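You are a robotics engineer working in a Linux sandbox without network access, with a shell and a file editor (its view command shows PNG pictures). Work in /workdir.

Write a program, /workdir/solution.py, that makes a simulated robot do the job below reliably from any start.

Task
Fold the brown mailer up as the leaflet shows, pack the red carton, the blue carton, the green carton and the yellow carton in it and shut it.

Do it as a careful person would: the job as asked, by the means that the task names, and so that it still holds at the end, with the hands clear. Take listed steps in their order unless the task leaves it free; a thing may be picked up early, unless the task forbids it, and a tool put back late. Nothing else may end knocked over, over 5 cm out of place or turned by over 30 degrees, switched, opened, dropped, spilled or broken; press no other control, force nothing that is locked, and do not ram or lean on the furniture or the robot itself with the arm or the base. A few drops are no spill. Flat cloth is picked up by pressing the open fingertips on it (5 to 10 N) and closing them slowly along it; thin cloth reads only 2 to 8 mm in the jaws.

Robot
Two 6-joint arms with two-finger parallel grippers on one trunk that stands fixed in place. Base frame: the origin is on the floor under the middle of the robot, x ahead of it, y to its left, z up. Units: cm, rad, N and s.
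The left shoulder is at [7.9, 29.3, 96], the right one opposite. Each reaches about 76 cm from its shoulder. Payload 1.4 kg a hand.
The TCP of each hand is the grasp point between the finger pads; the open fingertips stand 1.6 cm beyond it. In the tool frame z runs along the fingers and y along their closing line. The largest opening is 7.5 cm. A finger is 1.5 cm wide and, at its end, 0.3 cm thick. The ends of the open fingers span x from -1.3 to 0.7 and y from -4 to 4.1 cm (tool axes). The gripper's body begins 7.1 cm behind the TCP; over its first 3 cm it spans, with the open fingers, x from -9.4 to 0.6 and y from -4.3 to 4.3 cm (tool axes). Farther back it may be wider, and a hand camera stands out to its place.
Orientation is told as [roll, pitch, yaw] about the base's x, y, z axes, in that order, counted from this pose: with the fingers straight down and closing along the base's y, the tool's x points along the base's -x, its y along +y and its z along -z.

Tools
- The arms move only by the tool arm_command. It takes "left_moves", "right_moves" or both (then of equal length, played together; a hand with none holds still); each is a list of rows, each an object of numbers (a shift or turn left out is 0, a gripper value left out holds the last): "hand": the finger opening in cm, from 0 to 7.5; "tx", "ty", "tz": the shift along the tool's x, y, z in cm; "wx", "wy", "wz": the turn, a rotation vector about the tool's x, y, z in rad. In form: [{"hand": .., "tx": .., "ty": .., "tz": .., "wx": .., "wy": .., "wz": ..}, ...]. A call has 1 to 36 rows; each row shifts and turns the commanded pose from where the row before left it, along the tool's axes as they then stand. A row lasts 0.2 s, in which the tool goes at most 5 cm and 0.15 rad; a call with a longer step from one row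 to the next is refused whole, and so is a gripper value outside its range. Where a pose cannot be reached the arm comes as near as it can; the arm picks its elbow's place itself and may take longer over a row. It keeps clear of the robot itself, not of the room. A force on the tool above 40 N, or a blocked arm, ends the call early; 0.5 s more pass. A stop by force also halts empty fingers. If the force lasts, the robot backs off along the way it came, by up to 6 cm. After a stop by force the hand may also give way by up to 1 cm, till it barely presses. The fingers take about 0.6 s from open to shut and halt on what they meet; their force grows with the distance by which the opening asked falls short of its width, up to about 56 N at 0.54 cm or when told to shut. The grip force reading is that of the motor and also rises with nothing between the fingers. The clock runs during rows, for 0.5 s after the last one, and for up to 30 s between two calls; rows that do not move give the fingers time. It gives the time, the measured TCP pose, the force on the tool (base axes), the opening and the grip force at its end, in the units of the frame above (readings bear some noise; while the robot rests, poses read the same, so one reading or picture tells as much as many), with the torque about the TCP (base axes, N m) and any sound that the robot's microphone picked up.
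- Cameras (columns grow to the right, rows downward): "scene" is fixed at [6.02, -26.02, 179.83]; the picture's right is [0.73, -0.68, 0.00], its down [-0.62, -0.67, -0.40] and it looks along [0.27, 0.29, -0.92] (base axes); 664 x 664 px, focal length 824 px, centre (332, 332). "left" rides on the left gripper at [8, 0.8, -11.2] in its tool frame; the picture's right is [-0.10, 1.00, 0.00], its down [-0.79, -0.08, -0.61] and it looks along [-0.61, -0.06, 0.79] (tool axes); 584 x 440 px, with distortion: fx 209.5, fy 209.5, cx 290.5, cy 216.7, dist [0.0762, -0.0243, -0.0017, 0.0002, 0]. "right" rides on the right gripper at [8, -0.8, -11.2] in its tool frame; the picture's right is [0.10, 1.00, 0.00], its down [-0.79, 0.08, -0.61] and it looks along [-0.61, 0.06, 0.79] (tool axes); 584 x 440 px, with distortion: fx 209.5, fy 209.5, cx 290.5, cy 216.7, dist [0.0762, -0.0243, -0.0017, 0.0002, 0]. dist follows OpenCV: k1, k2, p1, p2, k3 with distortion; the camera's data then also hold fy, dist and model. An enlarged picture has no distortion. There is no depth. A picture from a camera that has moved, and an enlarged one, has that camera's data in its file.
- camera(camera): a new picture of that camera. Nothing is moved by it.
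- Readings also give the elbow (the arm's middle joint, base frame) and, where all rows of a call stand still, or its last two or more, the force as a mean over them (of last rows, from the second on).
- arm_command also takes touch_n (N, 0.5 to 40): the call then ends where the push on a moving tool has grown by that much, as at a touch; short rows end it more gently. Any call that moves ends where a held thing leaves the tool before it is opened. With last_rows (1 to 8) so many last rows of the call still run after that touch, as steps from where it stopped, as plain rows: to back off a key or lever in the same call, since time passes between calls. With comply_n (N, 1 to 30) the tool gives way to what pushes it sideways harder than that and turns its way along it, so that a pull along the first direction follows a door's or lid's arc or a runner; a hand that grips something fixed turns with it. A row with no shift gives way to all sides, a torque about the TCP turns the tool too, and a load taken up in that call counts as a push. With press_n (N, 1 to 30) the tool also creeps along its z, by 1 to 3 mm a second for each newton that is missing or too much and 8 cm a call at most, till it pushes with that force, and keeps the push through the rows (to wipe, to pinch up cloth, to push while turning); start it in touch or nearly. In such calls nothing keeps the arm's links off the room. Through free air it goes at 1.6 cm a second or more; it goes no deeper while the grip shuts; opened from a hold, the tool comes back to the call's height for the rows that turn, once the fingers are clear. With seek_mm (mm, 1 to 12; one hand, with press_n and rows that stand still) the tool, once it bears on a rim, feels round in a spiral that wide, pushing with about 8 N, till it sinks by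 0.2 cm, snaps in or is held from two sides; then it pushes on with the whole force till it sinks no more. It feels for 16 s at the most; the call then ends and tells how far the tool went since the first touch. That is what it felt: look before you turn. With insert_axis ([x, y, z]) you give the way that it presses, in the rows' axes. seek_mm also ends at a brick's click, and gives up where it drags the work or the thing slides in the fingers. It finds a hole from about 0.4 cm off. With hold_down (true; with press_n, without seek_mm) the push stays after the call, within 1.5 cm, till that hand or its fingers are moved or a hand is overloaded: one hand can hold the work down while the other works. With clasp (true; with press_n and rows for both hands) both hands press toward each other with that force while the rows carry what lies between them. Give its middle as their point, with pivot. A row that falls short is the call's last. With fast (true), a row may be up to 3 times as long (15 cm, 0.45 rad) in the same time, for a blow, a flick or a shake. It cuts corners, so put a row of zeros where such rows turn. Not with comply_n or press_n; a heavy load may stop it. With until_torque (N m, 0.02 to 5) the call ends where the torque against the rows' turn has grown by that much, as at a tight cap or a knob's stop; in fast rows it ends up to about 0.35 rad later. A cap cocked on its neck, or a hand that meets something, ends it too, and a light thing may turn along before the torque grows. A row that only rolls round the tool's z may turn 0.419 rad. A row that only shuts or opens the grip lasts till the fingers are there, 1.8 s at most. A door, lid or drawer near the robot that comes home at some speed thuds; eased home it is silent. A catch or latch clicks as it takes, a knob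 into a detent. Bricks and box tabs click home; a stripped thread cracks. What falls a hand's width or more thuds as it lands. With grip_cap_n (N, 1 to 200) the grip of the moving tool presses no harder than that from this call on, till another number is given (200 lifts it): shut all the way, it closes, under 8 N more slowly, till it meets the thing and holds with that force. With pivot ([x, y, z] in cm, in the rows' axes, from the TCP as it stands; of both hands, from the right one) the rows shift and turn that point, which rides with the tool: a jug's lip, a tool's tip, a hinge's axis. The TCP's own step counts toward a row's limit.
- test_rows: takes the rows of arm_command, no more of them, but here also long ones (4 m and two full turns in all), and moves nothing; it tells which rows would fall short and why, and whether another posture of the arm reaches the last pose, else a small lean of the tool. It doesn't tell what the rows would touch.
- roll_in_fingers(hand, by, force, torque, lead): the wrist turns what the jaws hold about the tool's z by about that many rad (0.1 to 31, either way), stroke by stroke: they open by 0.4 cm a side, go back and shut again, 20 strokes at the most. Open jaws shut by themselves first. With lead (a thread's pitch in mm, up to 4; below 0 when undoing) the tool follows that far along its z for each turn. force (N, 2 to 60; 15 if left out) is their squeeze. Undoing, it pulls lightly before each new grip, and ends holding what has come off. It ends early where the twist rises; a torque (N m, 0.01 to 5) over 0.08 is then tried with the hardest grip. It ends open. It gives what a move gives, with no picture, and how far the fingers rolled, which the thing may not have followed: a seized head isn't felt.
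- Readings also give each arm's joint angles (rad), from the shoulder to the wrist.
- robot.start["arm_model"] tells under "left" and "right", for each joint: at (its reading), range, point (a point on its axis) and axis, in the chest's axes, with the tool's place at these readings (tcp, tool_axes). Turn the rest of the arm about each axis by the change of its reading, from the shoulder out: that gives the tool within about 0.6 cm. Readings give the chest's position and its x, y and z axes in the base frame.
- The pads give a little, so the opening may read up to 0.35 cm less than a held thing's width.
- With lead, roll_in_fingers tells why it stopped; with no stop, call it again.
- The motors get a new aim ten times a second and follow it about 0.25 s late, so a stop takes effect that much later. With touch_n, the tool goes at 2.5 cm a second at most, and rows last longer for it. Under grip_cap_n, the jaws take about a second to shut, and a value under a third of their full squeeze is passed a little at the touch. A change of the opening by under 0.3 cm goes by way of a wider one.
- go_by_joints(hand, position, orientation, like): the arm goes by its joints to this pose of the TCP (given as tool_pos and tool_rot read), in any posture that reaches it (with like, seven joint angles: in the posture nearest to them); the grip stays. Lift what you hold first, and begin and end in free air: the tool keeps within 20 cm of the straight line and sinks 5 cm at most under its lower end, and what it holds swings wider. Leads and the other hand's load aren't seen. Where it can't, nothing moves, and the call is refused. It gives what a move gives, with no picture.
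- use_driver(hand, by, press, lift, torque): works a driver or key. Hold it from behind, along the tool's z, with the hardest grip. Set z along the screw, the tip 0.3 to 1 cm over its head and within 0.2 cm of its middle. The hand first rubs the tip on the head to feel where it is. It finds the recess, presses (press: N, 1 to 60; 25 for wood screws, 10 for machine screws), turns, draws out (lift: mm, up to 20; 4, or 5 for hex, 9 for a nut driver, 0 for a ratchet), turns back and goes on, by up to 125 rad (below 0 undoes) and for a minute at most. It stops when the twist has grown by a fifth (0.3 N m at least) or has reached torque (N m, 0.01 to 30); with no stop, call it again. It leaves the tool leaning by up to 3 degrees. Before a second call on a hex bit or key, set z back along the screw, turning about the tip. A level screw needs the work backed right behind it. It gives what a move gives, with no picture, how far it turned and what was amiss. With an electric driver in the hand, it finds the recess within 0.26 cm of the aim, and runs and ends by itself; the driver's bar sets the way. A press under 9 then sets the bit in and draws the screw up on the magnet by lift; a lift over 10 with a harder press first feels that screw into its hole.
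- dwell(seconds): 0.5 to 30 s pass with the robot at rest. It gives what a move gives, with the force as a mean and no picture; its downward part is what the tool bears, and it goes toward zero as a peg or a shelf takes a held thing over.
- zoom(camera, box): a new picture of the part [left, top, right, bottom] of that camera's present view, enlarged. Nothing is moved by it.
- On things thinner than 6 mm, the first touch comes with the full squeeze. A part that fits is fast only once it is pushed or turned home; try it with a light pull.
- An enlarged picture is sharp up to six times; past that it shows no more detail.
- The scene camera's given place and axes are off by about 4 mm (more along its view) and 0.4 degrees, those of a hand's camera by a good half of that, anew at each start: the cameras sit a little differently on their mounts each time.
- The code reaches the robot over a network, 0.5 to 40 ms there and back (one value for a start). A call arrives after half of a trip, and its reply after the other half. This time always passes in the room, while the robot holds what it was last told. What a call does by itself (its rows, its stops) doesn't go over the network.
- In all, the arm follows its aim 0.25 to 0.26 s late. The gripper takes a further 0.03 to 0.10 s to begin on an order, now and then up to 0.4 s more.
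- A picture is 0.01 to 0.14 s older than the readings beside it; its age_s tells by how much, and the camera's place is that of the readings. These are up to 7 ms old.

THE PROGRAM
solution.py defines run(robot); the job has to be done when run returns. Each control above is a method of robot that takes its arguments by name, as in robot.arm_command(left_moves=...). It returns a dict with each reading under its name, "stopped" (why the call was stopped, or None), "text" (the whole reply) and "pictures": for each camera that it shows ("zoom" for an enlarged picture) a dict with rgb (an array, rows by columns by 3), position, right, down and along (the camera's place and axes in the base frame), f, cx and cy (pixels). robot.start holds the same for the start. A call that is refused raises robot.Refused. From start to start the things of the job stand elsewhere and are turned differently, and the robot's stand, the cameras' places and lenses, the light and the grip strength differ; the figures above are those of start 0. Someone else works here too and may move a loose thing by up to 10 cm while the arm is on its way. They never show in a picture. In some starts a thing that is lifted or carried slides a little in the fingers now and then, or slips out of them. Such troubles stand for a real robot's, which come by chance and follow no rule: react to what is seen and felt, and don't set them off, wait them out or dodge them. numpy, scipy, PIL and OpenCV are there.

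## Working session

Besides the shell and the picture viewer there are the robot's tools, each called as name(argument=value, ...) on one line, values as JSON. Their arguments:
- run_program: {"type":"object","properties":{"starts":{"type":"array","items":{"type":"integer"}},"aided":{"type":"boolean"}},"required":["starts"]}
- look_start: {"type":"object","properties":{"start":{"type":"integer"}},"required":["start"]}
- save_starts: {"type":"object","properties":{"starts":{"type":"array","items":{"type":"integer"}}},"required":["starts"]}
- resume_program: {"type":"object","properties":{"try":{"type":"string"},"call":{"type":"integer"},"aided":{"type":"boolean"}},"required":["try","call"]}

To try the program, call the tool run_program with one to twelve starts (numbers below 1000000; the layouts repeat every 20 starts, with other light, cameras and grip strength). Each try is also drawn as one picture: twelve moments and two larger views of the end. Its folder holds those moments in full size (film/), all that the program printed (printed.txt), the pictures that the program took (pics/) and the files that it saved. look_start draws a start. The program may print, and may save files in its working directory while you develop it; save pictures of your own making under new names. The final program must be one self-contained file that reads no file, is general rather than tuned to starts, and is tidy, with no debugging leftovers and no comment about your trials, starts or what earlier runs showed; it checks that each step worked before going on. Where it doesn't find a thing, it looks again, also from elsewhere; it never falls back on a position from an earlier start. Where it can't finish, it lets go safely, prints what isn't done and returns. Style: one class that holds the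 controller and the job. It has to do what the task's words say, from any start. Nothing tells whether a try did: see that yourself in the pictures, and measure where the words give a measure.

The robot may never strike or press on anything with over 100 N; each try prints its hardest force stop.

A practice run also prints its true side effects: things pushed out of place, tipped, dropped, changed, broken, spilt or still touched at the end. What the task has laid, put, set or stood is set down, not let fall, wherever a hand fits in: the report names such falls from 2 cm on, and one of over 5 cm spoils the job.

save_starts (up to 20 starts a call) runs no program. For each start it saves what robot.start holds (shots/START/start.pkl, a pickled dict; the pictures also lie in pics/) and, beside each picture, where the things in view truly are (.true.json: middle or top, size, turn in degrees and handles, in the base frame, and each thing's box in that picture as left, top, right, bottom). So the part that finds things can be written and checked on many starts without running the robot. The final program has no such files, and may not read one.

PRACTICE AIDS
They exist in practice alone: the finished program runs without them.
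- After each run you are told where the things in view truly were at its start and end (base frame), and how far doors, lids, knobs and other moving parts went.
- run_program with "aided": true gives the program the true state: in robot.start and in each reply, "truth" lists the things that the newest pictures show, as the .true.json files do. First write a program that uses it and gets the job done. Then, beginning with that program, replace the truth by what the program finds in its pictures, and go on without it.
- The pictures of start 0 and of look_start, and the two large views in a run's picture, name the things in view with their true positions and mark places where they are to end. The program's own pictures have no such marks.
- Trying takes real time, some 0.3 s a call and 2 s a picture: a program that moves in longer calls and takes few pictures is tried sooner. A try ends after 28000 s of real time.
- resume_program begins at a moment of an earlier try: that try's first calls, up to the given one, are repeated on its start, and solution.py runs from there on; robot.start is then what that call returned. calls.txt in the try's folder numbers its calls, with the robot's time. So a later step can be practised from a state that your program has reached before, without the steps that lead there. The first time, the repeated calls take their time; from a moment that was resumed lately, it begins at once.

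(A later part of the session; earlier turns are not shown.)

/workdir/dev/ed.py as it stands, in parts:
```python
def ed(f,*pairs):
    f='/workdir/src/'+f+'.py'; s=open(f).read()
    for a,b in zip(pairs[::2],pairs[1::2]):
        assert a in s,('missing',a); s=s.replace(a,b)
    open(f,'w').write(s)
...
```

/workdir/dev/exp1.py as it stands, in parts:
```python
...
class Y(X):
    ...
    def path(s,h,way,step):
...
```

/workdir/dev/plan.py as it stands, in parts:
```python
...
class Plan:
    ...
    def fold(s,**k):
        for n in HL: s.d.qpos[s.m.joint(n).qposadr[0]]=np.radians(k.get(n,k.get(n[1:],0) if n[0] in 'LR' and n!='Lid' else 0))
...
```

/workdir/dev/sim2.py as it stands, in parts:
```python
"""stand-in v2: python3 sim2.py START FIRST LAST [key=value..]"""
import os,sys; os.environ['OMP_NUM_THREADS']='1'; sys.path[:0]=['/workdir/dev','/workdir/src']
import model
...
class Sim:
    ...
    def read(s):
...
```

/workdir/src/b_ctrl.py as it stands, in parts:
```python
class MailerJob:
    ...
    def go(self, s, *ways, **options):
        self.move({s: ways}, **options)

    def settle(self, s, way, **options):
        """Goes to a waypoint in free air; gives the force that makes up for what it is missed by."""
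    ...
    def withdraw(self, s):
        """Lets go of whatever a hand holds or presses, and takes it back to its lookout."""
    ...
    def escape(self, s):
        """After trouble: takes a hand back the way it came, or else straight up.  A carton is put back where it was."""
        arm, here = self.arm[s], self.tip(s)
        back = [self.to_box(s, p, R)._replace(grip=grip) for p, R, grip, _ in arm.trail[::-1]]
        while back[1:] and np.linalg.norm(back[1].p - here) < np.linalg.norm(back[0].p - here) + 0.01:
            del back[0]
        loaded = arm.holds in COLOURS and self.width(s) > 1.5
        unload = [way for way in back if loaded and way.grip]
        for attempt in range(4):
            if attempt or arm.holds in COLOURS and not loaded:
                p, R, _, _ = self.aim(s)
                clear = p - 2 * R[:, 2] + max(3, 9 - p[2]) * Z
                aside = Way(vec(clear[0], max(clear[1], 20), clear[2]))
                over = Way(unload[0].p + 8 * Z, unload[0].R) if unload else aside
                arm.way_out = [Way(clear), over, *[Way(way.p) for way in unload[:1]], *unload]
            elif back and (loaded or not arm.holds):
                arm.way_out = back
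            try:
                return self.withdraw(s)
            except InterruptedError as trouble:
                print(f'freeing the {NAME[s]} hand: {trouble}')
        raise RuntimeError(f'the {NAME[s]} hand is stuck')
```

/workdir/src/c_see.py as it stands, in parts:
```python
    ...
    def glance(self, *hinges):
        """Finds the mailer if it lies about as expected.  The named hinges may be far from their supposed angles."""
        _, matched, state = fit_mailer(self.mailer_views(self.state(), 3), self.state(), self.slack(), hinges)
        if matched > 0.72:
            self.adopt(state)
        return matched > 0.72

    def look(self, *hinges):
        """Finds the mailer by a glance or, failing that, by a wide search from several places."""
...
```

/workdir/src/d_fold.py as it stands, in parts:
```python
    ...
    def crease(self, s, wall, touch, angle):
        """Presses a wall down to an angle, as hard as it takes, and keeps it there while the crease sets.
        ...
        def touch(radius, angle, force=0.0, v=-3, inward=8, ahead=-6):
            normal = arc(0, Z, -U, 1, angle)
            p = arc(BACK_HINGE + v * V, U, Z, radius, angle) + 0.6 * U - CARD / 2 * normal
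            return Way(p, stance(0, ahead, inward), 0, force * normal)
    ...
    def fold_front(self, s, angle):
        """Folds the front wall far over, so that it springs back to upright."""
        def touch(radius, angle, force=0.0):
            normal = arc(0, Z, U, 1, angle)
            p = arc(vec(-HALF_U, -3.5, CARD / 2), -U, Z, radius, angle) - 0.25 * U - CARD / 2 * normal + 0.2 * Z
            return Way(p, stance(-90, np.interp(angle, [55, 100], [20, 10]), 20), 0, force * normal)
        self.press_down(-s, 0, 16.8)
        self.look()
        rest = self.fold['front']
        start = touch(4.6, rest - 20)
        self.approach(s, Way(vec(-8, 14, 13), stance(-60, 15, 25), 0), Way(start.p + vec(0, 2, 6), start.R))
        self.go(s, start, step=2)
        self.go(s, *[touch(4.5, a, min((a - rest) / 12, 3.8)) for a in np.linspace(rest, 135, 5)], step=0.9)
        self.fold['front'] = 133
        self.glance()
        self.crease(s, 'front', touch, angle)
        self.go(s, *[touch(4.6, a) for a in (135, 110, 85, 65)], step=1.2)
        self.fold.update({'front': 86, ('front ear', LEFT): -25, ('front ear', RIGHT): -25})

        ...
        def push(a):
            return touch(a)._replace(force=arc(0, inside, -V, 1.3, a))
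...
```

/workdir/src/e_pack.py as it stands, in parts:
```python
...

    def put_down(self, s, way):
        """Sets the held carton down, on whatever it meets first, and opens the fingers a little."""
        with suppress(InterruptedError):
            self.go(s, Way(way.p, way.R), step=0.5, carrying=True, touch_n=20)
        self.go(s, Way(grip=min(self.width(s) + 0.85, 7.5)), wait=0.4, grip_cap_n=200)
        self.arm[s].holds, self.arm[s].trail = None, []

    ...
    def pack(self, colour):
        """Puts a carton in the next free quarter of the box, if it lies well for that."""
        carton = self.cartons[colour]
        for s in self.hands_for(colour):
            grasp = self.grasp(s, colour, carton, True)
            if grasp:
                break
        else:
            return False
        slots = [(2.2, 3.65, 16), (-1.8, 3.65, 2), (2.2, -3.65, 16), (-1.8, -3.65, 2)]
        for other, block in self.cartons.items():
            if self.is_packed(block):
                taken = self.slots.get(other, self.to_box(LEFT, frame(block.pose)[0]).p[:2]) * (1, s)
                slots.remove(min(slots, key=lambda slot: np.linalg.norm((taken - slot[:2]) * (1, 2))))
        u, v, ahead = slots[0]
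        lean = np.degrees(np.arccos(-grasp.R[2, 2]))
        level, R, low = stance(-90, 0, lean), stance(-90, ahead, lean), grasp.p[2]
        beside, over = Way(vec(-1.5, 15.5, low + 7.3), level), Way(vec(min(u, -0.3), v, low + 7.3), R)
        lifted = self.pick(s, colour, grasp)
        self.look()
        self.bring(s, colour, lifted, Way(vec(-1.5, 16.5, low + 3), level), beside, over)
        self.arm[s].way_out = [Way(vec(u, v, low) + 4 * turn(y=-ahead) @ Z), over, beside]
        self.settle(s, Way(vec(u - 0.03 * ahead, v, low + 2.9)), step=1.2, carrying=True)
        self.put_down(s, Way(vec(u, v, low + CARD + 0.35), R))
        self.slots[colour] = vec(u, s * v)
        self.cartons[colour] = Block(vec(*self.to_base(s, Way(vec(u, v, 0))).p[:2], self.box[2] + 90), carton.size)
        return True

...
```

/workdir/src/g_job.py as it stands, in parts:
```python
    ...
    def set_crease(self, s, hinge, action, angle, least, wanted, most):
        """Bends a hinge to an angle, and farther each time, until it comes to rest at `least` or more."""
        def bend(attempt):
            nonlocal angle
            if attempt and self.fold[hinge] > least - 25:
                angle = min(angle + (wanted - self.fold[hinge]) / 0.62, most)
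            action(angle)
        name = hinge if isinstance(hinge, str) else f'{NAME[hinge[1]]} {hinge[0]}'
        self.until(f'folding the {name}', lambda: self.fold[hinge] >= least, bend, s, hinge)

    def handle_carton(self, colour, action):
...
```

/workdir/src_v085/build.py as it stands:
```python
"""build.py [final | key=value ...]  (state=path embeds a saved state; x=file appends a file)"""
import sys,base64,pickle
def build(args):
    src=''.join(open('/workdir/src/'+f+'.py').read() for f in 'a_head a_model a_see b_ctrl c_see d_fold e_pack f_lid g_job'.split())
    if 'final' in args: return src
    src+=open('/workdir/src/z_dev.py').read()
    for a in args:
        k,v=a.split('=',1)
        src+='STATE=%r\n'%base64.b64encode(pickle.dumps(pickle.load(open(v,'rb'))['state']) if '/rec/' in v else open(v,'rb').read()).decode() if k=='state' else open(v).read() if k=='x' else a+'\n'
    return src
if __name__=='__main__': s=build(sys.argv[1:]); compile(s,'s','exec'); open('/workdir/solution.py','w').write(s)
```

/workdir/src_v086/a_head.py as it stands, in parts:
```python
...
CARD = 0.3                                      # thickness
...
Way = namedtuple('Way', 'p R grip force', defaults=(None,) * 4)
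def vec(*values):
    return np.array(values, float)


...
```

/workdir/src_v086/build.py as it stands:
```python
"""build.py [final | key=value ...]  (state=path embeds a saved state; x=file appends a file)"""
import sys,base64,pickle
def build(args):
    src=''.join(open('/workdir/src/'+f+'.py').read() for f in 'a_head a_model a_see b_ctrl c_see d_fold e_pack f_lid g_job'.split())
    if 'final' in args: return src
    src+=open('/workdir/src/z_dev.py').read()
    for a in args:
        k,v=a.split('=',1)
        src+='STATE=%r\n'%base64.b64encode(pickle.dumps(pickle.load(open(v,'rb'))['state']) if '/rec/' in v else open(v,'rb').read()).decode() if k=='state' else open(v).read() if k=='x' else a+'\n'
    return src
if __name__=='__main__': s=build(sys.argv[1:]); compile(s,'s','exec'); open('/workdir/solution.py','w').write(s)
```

```bash
cd /workdir && grep -A1 "left the tool" runs/085_start157/log.txt | cut -c1-100; awk '/^531 761/{f=1} /MARK 7/{f=0} f' runs/085_start157/log.txt | cut -c1-130 | head -20; awk '/^438 641/{f=1} /MARK 7/{f=0} f' runs/074_start3/log.txt | grep -v withdraw | cut -c1-130 | head -14; awk '$1>=425 && $1<=510' runs/089_start243/calls.txt | awk '{printf "%s:%s:%s ", $1,$2,substr($4,1,1)}'
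```

```text
  !! stopped in row 24 (right hand): the held thing left the tool; the commanded pose is now the mea
531 761 bring r @-1.6,4.5,8.1 e0.0,0.0,0.0 F2,-2,-0 w0.02  box 37.1,1.0,-1.5/0
moving the red carton: stopped in row 24 (right hand): the held thing left the tool; the commanded p
532 762 withdraw r @-1.6,5.2,13.0 e0.4,-0.1,0.1 F-0,-1,-2 w0.02  box 37.1,1.0,-1.5/0
531 761 bring r @-1.6,4.5,8.1 e0.0,0.0,0.0 F2,-2,-0 w0.02  box 37.1,1.0,-1.5/0
moving the red carton: stopped in row 24 (right hand): the held thing left the tool; the commanded pose is now the measured one
532 762 withdraw r @-1.6,5.2,13.0 e0.4,-0.1,0.1 F-0,-1,-2 w0.02  box 37.1,1.0,-1.5/0
533 766 withdraw r @0.9,24.0,14.0 e0.5,0.0,-0.1 F-3,0,-0 w7.52  box 37.1,1.0,-1.5/0
  look 536 37.0,0.9,-2.0 | err -0.1,-0.1,-0.5
  see scene 0.01 red -0.1,0.1,-0.5 
  see scene 0.70 blue 0.5,2.6,-1.3 
  see scene 0.44 green 0.6,1.3,-2.0 
  see scene 0.28 yellow 0.8,2.9,-5.0 
  see scene 0.71 blue 0.6,2.7,-1.6 
  see left 0.26 blue 0.5,-2.0,-0.3 
  cartons red -0.7,-14.4/91 blue 3.8,-5.2/93 green 2.9,5.1/88 yellow -0.6,-0.1/87
547 773 approach r @-0.7,14.4,5.8 e-0.1,-0.1,-0.0 F-2,1,1 w4.41  box 37.1,1.0,-1.5/0
548 775 pick r @-0.7,14.4,5.8 e-0.0,-0.1,-0.0 F-3,1,1 w4.41  box 37.1,1.0,-1.5/0
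  see right 0.01 red -0.0,0.0,-0.6 
550 776 pick r @-0.6,14.4,0.8 e-0.3,0.1,-0.0 F-1,0,2 w4.41  box 37.1,1.0,-1.5/0
551 778 pick r @-0.6,14.4,0.8 e0.0,-0.0,-0.1 F-3,2,2 w3.06  box 37.1,1.0,-1.5/0
552 779 pick r @-0.6,14.4,3.8 e0.1,-0.0,-0.1 F-1,-0,-3 w3.06  box 37.1,1.0,-1.5/0
  look 553 37.0,1.0,-2.2 | err -0.1,0.0,-0.7
555 783 bring r @-1.8,-3.6,8.2 e-0.1,-0.2,0.2 F-2,3,-1 w3.06  box 37.1,1.0,-1.5/0
438 641 bring l @-1.5,5.8,8.5 e0.0,0.0,0.0 F3,-2,-2 w0.00  box 37.2,7.5,1.0/0
moving the green carton: stopped in row 35 (left hand): the held thing left the tool; the commanded pose is now the measured one
  look 443 37.1,7.5,0.2 | err -0.1,-0.0,-0.8
  see scene 1.15 red 0.4,-5.8,11.7 
  see scene 1.49 blue 0.1,-6.8,7.5 
  see scene 1.93 yellow 0.1,-7.2,0.5 
  see scene 1.53 blue 0.1,-6.9,9.0 
  see scene 0.02 green 0.0,-0.2,0.1 
  see left 0.79 red 1.4,-4.1,40.0 
  see left 0.34 blue 0.7,-2.2,-0.7 
  see right 0.17 red 0.2,0.3,-0.8 
  see right 0.02 yellow -0.1,-0.3,-0.5 
  cartons red 2.4,3.8/89 blue 3.1,-5.4/90 green -0.1,15.8/88 yellow 18.4,-8.3/109
460 654 approach l @-0.1,15.8,5.8 e-0.0,-0.1,0.2 F-2,2,1 w5.77  box 37.2,7.5,1.0/0
425:629.3:z 426:630.1:z 427:633.9:a 428:635.2:a 429:635.2:z 430:636.6:a 431:639.3:a 432:640.5:a 433:640.5:z 434:640.5:z 435:645.1:a 436:646.6:a 437:647.3:a 438:648.9:a 439:650.2:a 440:650.9:a 441:652.0:a 442:655.9:a 443:655.9:z 444:656.0:z 445:656.0:z 446:656.7:z 447:659.8:a 448:661.1:a 449:661.1:z 450:662.5:a 451:665.2:a 452:666.3:a 453:666.3:z 454:666.4:z 455:673.8:a 456:675.1:a 457:676.3:a 458:677.9:a 459:681.8:a 460:682.5:g 461:683.2:g 462:683.2:z 463:683.2:z 464:683.3:z 465:684.0:z 466:684.1:z 467:684.3:z 468:684.3:z 469:684.5:z 470:684.5:z 471:684.6:z 472:684.8:z 473:684.9:z 474:687.2:a 475:691.6:a 476:692.9:a 477:692.9:z 478:694.5:a 479:696.6:a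 480:697.8:a 481:697.9:z 482:697.9:z 483:705.5:a 484:706.8:a 485:707.5:a 486:708.2:a 487:709.7:a 488:711.4:a 489:712.1:a 490:713.3:a 491:717.6:a 492:719.7:a 493:719.7:z 494:719.8:z 495:719.8:z 496:720.5:z 497:723.9:a 498:725.7:a 499:727.4:a 500:728.1:a 501:729.0:a 502:729.0:z 503:729.0:z 504:733.4:a 505:734.5:a 506:735.8:a 507:737.2:a 508:738.0:a 509:738.7:a 510:739.6:a 
```

```bash
cd /workdir && for r in 086_start167 086_start160 086_start165; do grep -B1 -A3 "put_down . @-1.8,3..,1.5 .* w3.[01]" runs/$r/log.txt | cut -c1-110 | grep -v "24.0,14.0"; done
```

```text
474 716 pack l @-1.9,3.6,3.8 e-0.1,-0.0,0.0 F-2,2,2 w3.10  box 37.1,-0.6,-0.2/0
475 718 put_down l @-1.8,3.7,1.5 e0.2,-0.1,0.1 F-1,-0,1 w3.10  box 37.1,-0.6,-0.2/0
476 719 put_down l @-1.8,3.7,1.5 e0.2,-0.1,0.1 F0,-0,0 w4.01  box 36.8,-0.5,1.8/0
477 720 withdraw l @-1.9,3.6,4.8 e0.3,-0.3,0.2 F-1,-0,-3 w4.01  box 36.8,-0.5,1.8/0
--
494 742 pack r @-1.9,3.6,3.8 e0.1,-0.1,0.0 F-2,2,0 w3.08  box 36.8,-0.5,1.8/0
495 744 put_down r @-1.8,3.7,1.5 e0.1,0.0,0.2 F-1,0,1 w3.08  box 36.8,-0.5,1.8/0
496 745 put_down r @-1.8,3.7,1.5 e0.2,0.1,0.1 F1,-1,1 w3.89  box 36.6,-0.5,0.8/0
497 746 withdraw r @-1.8,3.7,1.5 e0.1,0.0,0.1 F0,0,1 w3.89  box 36.6,-0.5,0.8/0
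498 747 withdraw r @-1.9,3.7,4.8 e0.3,-0.3,0.1 F1,-0,-2 w3.89  box 36.6,-0.5,0.8/0
548 794 pack l @-1.9,3.6,3.8 e0.1,-0.2,0.1 F0,0,1 w3.06  box 33.3,0.8,1.1/0
549 796 put_down l @-1.8,3.7,1.5 e-0.0,-0.1,0.2 F-3,3,9 w3.06  box 33.3,0.8,1.1/0
550 797 put_down l @-1.8,3.7,1.5 e0.2,-0.2,0.2 F-1,1,3 w3.85  box 32.9,0.8,3.1/0
551 798 withdraw l @-1.8,3.7,1.5 e0.3,-0.3,0.2 F-2,1,1 w3.85  box 32.9,0.8,3.1/0
552 799 withdraw l @-1.9,3.7,4.8 e0.2,-0.2,0.0 F0,0,-3 w3.85  box 32.9,0.8,3.1/0
--
568 823 pack r @-1.9,3.6,3.8 e-0.1,-0.1,-0.1 F-3,2,1 w3.11  box 32.9,0.8,3.1/0
569 824 put_down r @-1.8,3.7,1.5 e0.0,-0.1,-0.0 F0,0,1 w3.11  box 32.9,0.8,3.1/0
570 826 put_down r @-1.8,3.7,1.5 e0.1,-0.1,-0.2 F-3,1,2 w4.01  box 32.6,0.7,1.1/0
571 826 withdraw r @-1.8,3.7,1.5 e0.1,-0.1,-0.2 F-1,-1,1 w4.01  box 32.6,0.7,1.1/0
572 827 withdraw r @-1.9,3.6,4.8 e0.3,-0.3,-0.1 F-1,0,-1 w4.01  box 32.6,0.7,1.1/0
458 667 pack l @-1.9,3.7,3.8 e0.0,-0.0,-0.2 F-3,3,1 w3.11  box 37.2,0.9,-0.6/0
459 669 put_down l @-1.8,3.6,1.5 e0.1,0.0,-0.0 F0,-1,2 w3.11  box 37.2,0.9,-0.6/0
460 671 put_down l @-1.8,3.6,1.5 e0.1,-0.0,-0.1 F1,0,0 w4.01  box 36.8,1.0,0.4/0
461 671 withdraw l @-1.8,3.6,1.5 e0.2,0.1,-0.1 F-1,1,1 w4.01  box 36.8,1.0,0.4/0
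462 672 withdraw l @-1.9,3.6,4.8 e0.1,0.0,-0.2 F0,1,-2 w4.01  box 36.8,1.0,0.4/0
--
478 695 pack r @-1.9,3.6,3.8 e0.1,0.0,0.0 F-0,-0,0 w3.13  box 36.8,1.0,0.4/0
479 697 put_down r @-1.8,3.6,1.5 e0.3,-0.1,0.1 F0,1,2 w3.13  box 36.8,1.0,0.4/0
480 698 put_down r @-1.8,3.6,1.5 e0.3,-0.1,0.0 F-3,2,1 w4.01  box 36.6,0.8,-1.6/0
481 699 withdraw r @-1.8,3.6,1.5 e0.1,-0.1,-0.0 F2,-1,0 w4.01  box 36.6,0.8,-1.6/0
482 700 withdraw r @-1.9,3.6,4.8 e0.3,-0.1,-0.1 F0,-0,-2 w4.01  box 36.6,0.8,-1.6/0
```

```bash
cd /workdir && cp -r src src_v087 && cat > /tmp/e1.py <<'E'
import sys; sys.path.insert(0,'/workdir/dev')
from ed import *
ed('e_pack','''    def put_down(self, s, way):
        """Sets the held carton down, on whatever it meets first, and opens the fingers a little."""
        with suppress(InterruptedError):
            self.go(s, Way(way.p, way.R), step=0.5, carrying=True, touch_n=20)
''','''    def put_down(self, s, *ways):
        """Sets the held carton down, on whatever it meets first, and opens the fingers a little."""
        with suppress(InterruptedError):
            self.go(s, *[Way(way.p, way.R) for way in ways], step=0.5, carrying=True, touch_n=20)
''')
ed('e_pack','''        """Puts a carton in the next free quarter of the box, if it lies well for that."""
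''','''        """Puts a carton in the next free quarter of the box, if it lies well for that.

        The second of a row comes down clear of the first and then closes up, which leaves room for the lid's wings.
        """
''')
ed('e_pack','[(2.2, 3.65, 16), (-1.8, 3.65, 2), (2.2, -3.65, 16), (-1.8, -3.65, 2)]','[(2.3, 3.35, 16), (-1.45, 3.35, 1), (2.3, -3.2, 16), (-1.45, -3.2, 1)]')
ed('e_pack','''        u, v, ahead = slots[0]
''','''        u, v, ahead = slots[0]
        wide = v + np.copysign(0.75, v) * (len(slots) % 2)
''')
ed('e_pack','''        self.settle(s, Way(vec(u - 0.03 * ahead, v, low + 2.9)), step=1.2, carrying=True)
        self.put_down(s, Way(vec(u, v, low + CARD + 0.35), R))
''','''        self.settle(s, Way(vec(u - 0.03 * ahead, wide, low + 2.9)), step=1.2, carrying=True)
        self.put_down(s, Way(vec(u - 0.015 * ahead, wide, low + 1.8)), Way(vec(u - 0.007 * ahead, v, low + 1.2)),
                      Way(vec(u, v, low + CARD + 0.35)))
''')
ed('d_fold','''        self.go(s, *[touch(4.5, a, min((a - rest) / 12, 3.8)) for a in np.linspace(rest, 135, 5)], step=0.9)
        self.fold['front'] = 133
        self.glance()
        self.crease(s, 'front', touch, angle)
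        self.go(s, *[touch(4.6, a) for a in (135, 110, 85, 65)], step=1.2)
''','''        push = [touch(4.5, a, min((a - rest) / 12, 3.8)) for a in np.linspace(rest, 135, 5)]
        release = [touch(4.6, a) for a in (135, 110, 85, 65)]
        self.go(s, *push, step=0.9)
        self.fold['front'] = 133
        self.glance()
        if np.linalg.norm((self.box - place)[:2]) > 0.4:    # the mailer has slid under the fingertip
            self.go(s, *release[1:], *push[1:], step=0.9)
            self.glance()
        self.crease(s, 'front', touch, angle)
        self.go(s, *release, step=1.2)
''')
ed('d_fold','''        rest = self.fold['front']
        start = touch(4.6, rest - 20)''','''        place, rest = self.box, self.fold['front']
        start = touch(4.6, rest - 20)''')
ed('g_job','''        def bend(attempt):
            nonlocal angle
            if attempt and self.fold[hinge] > least - 25:
                angle = min(angle + (wanted - self.fold[hinge]) / 0.62, most)
            action(angle)
''','''        def bend(attempt):
            nonlocal angle
            if attempt - 1 in completed and self.fold[hinge] > least - 25:
                angle = min(angle + (wanted - self.fold[hinge]) / 0.62, most)
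            action(angle)
            completed.append(attempt)
        completed = []
''')
ed('g_job','''        self.withdraw(s)
        self.look('lid', 'tuck')
        if self.fold['lid'] < 86:
            raise InterruptedError('the lid has sprung open')''','''        self.withdraw(s)
        self.go(s, Way(), wait=5)
        self.look('lid', 'tuck')
        if self.fold['lid'] < 86:
            raise InterruptedError('the lid does not stay shut')''')
E
python3 /tmp/e1.py && python3 - <<'E'
import re
p='/workdir/src/b_ctrl.py'; s=open(p).read(); print(repr(s[-80:])); print(repr(open('/workdir/src/c_see.py').read()[:40]))
E
python3 src/build.py TRUTH=False GUARD=False && cat dev/sum.py | head -20
```

```text
" hand: {trouble}')\n        raise RuntimeError(f'the {NAME[s]} hand is stuck')\n\n\n"
'    # ----------------------------------'
"sum.py RUN [start..] : one compact summary per try"
import sys,re,glob
for f in sorted(glob.glob('/workdir/runs/%s_*/log.txt'%sys.argv[1]),key=lambda f:int(re.search(r'start(\d+)',f)[1])):
    n=re.search(r'start(\d+)',f)[1]
    if sys.argv[2:] and n not in sys.argv[2:]: continue
    o=[]
    for l in open(f):
        if l.startswith('== MARK'): o.append('|%s@%s'%(l.split()[2],l.split()[4]))
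        elif l.startswith('  look') and '[' in l:
            H=re.findall(r'\[(\w+)=(-?\d+)\]',l); H=H[:1] if H[0][1] in('89','90','91') and len(H)==3 else H
            for h,a in H:
                e=re.search(r' %s([+-]\d+\??)'%h,l.split('|')[-1])
                if a not in('0','-0'): o.append('%s%s'%(h,a)+('(%s)'%e[1] if e and abs(int(e[1].strip('?')))>3 else ''))
        elif 'GUARD' in l or 'WIDE' in l: o.append('<'+' '.join(l.split()).replace('WIDE look','W')[:70]+'>')
        elif '!!' in l:
            if 'thud' in l: o.append('THUD')
        elif l.startswith('  CAL'):
            w=l.split()
            if max(map(float,w[4].split(',')[:3]))>.12 or int(w[2])<10: o.append('<CAL %s %s %s>'%(w[1],w[2],w[4]))
        elif re.match(r'[a-z]|FAILED R|\w*Error|Stopped|The mailer',l): o.append('{'+re.sub(r'stopped in row \d+ |the |\(the read.*|; the comm.*|approached as far as the arm can: ','',l.strip())[:110]+'}')
```

```bash
cd /workdir && python3 - <<'E'
p='/workdir/src/b_ctrl.py'; s=open(p).read(); open(p,'w').write(s.rstrip('\n')+'\n\n')
E
python3 src/build.py TRUTH=False GUARD=False && df -h /workdir | tail -1
```

```text
/dev/vda        252G   20G   62G  25% /
```

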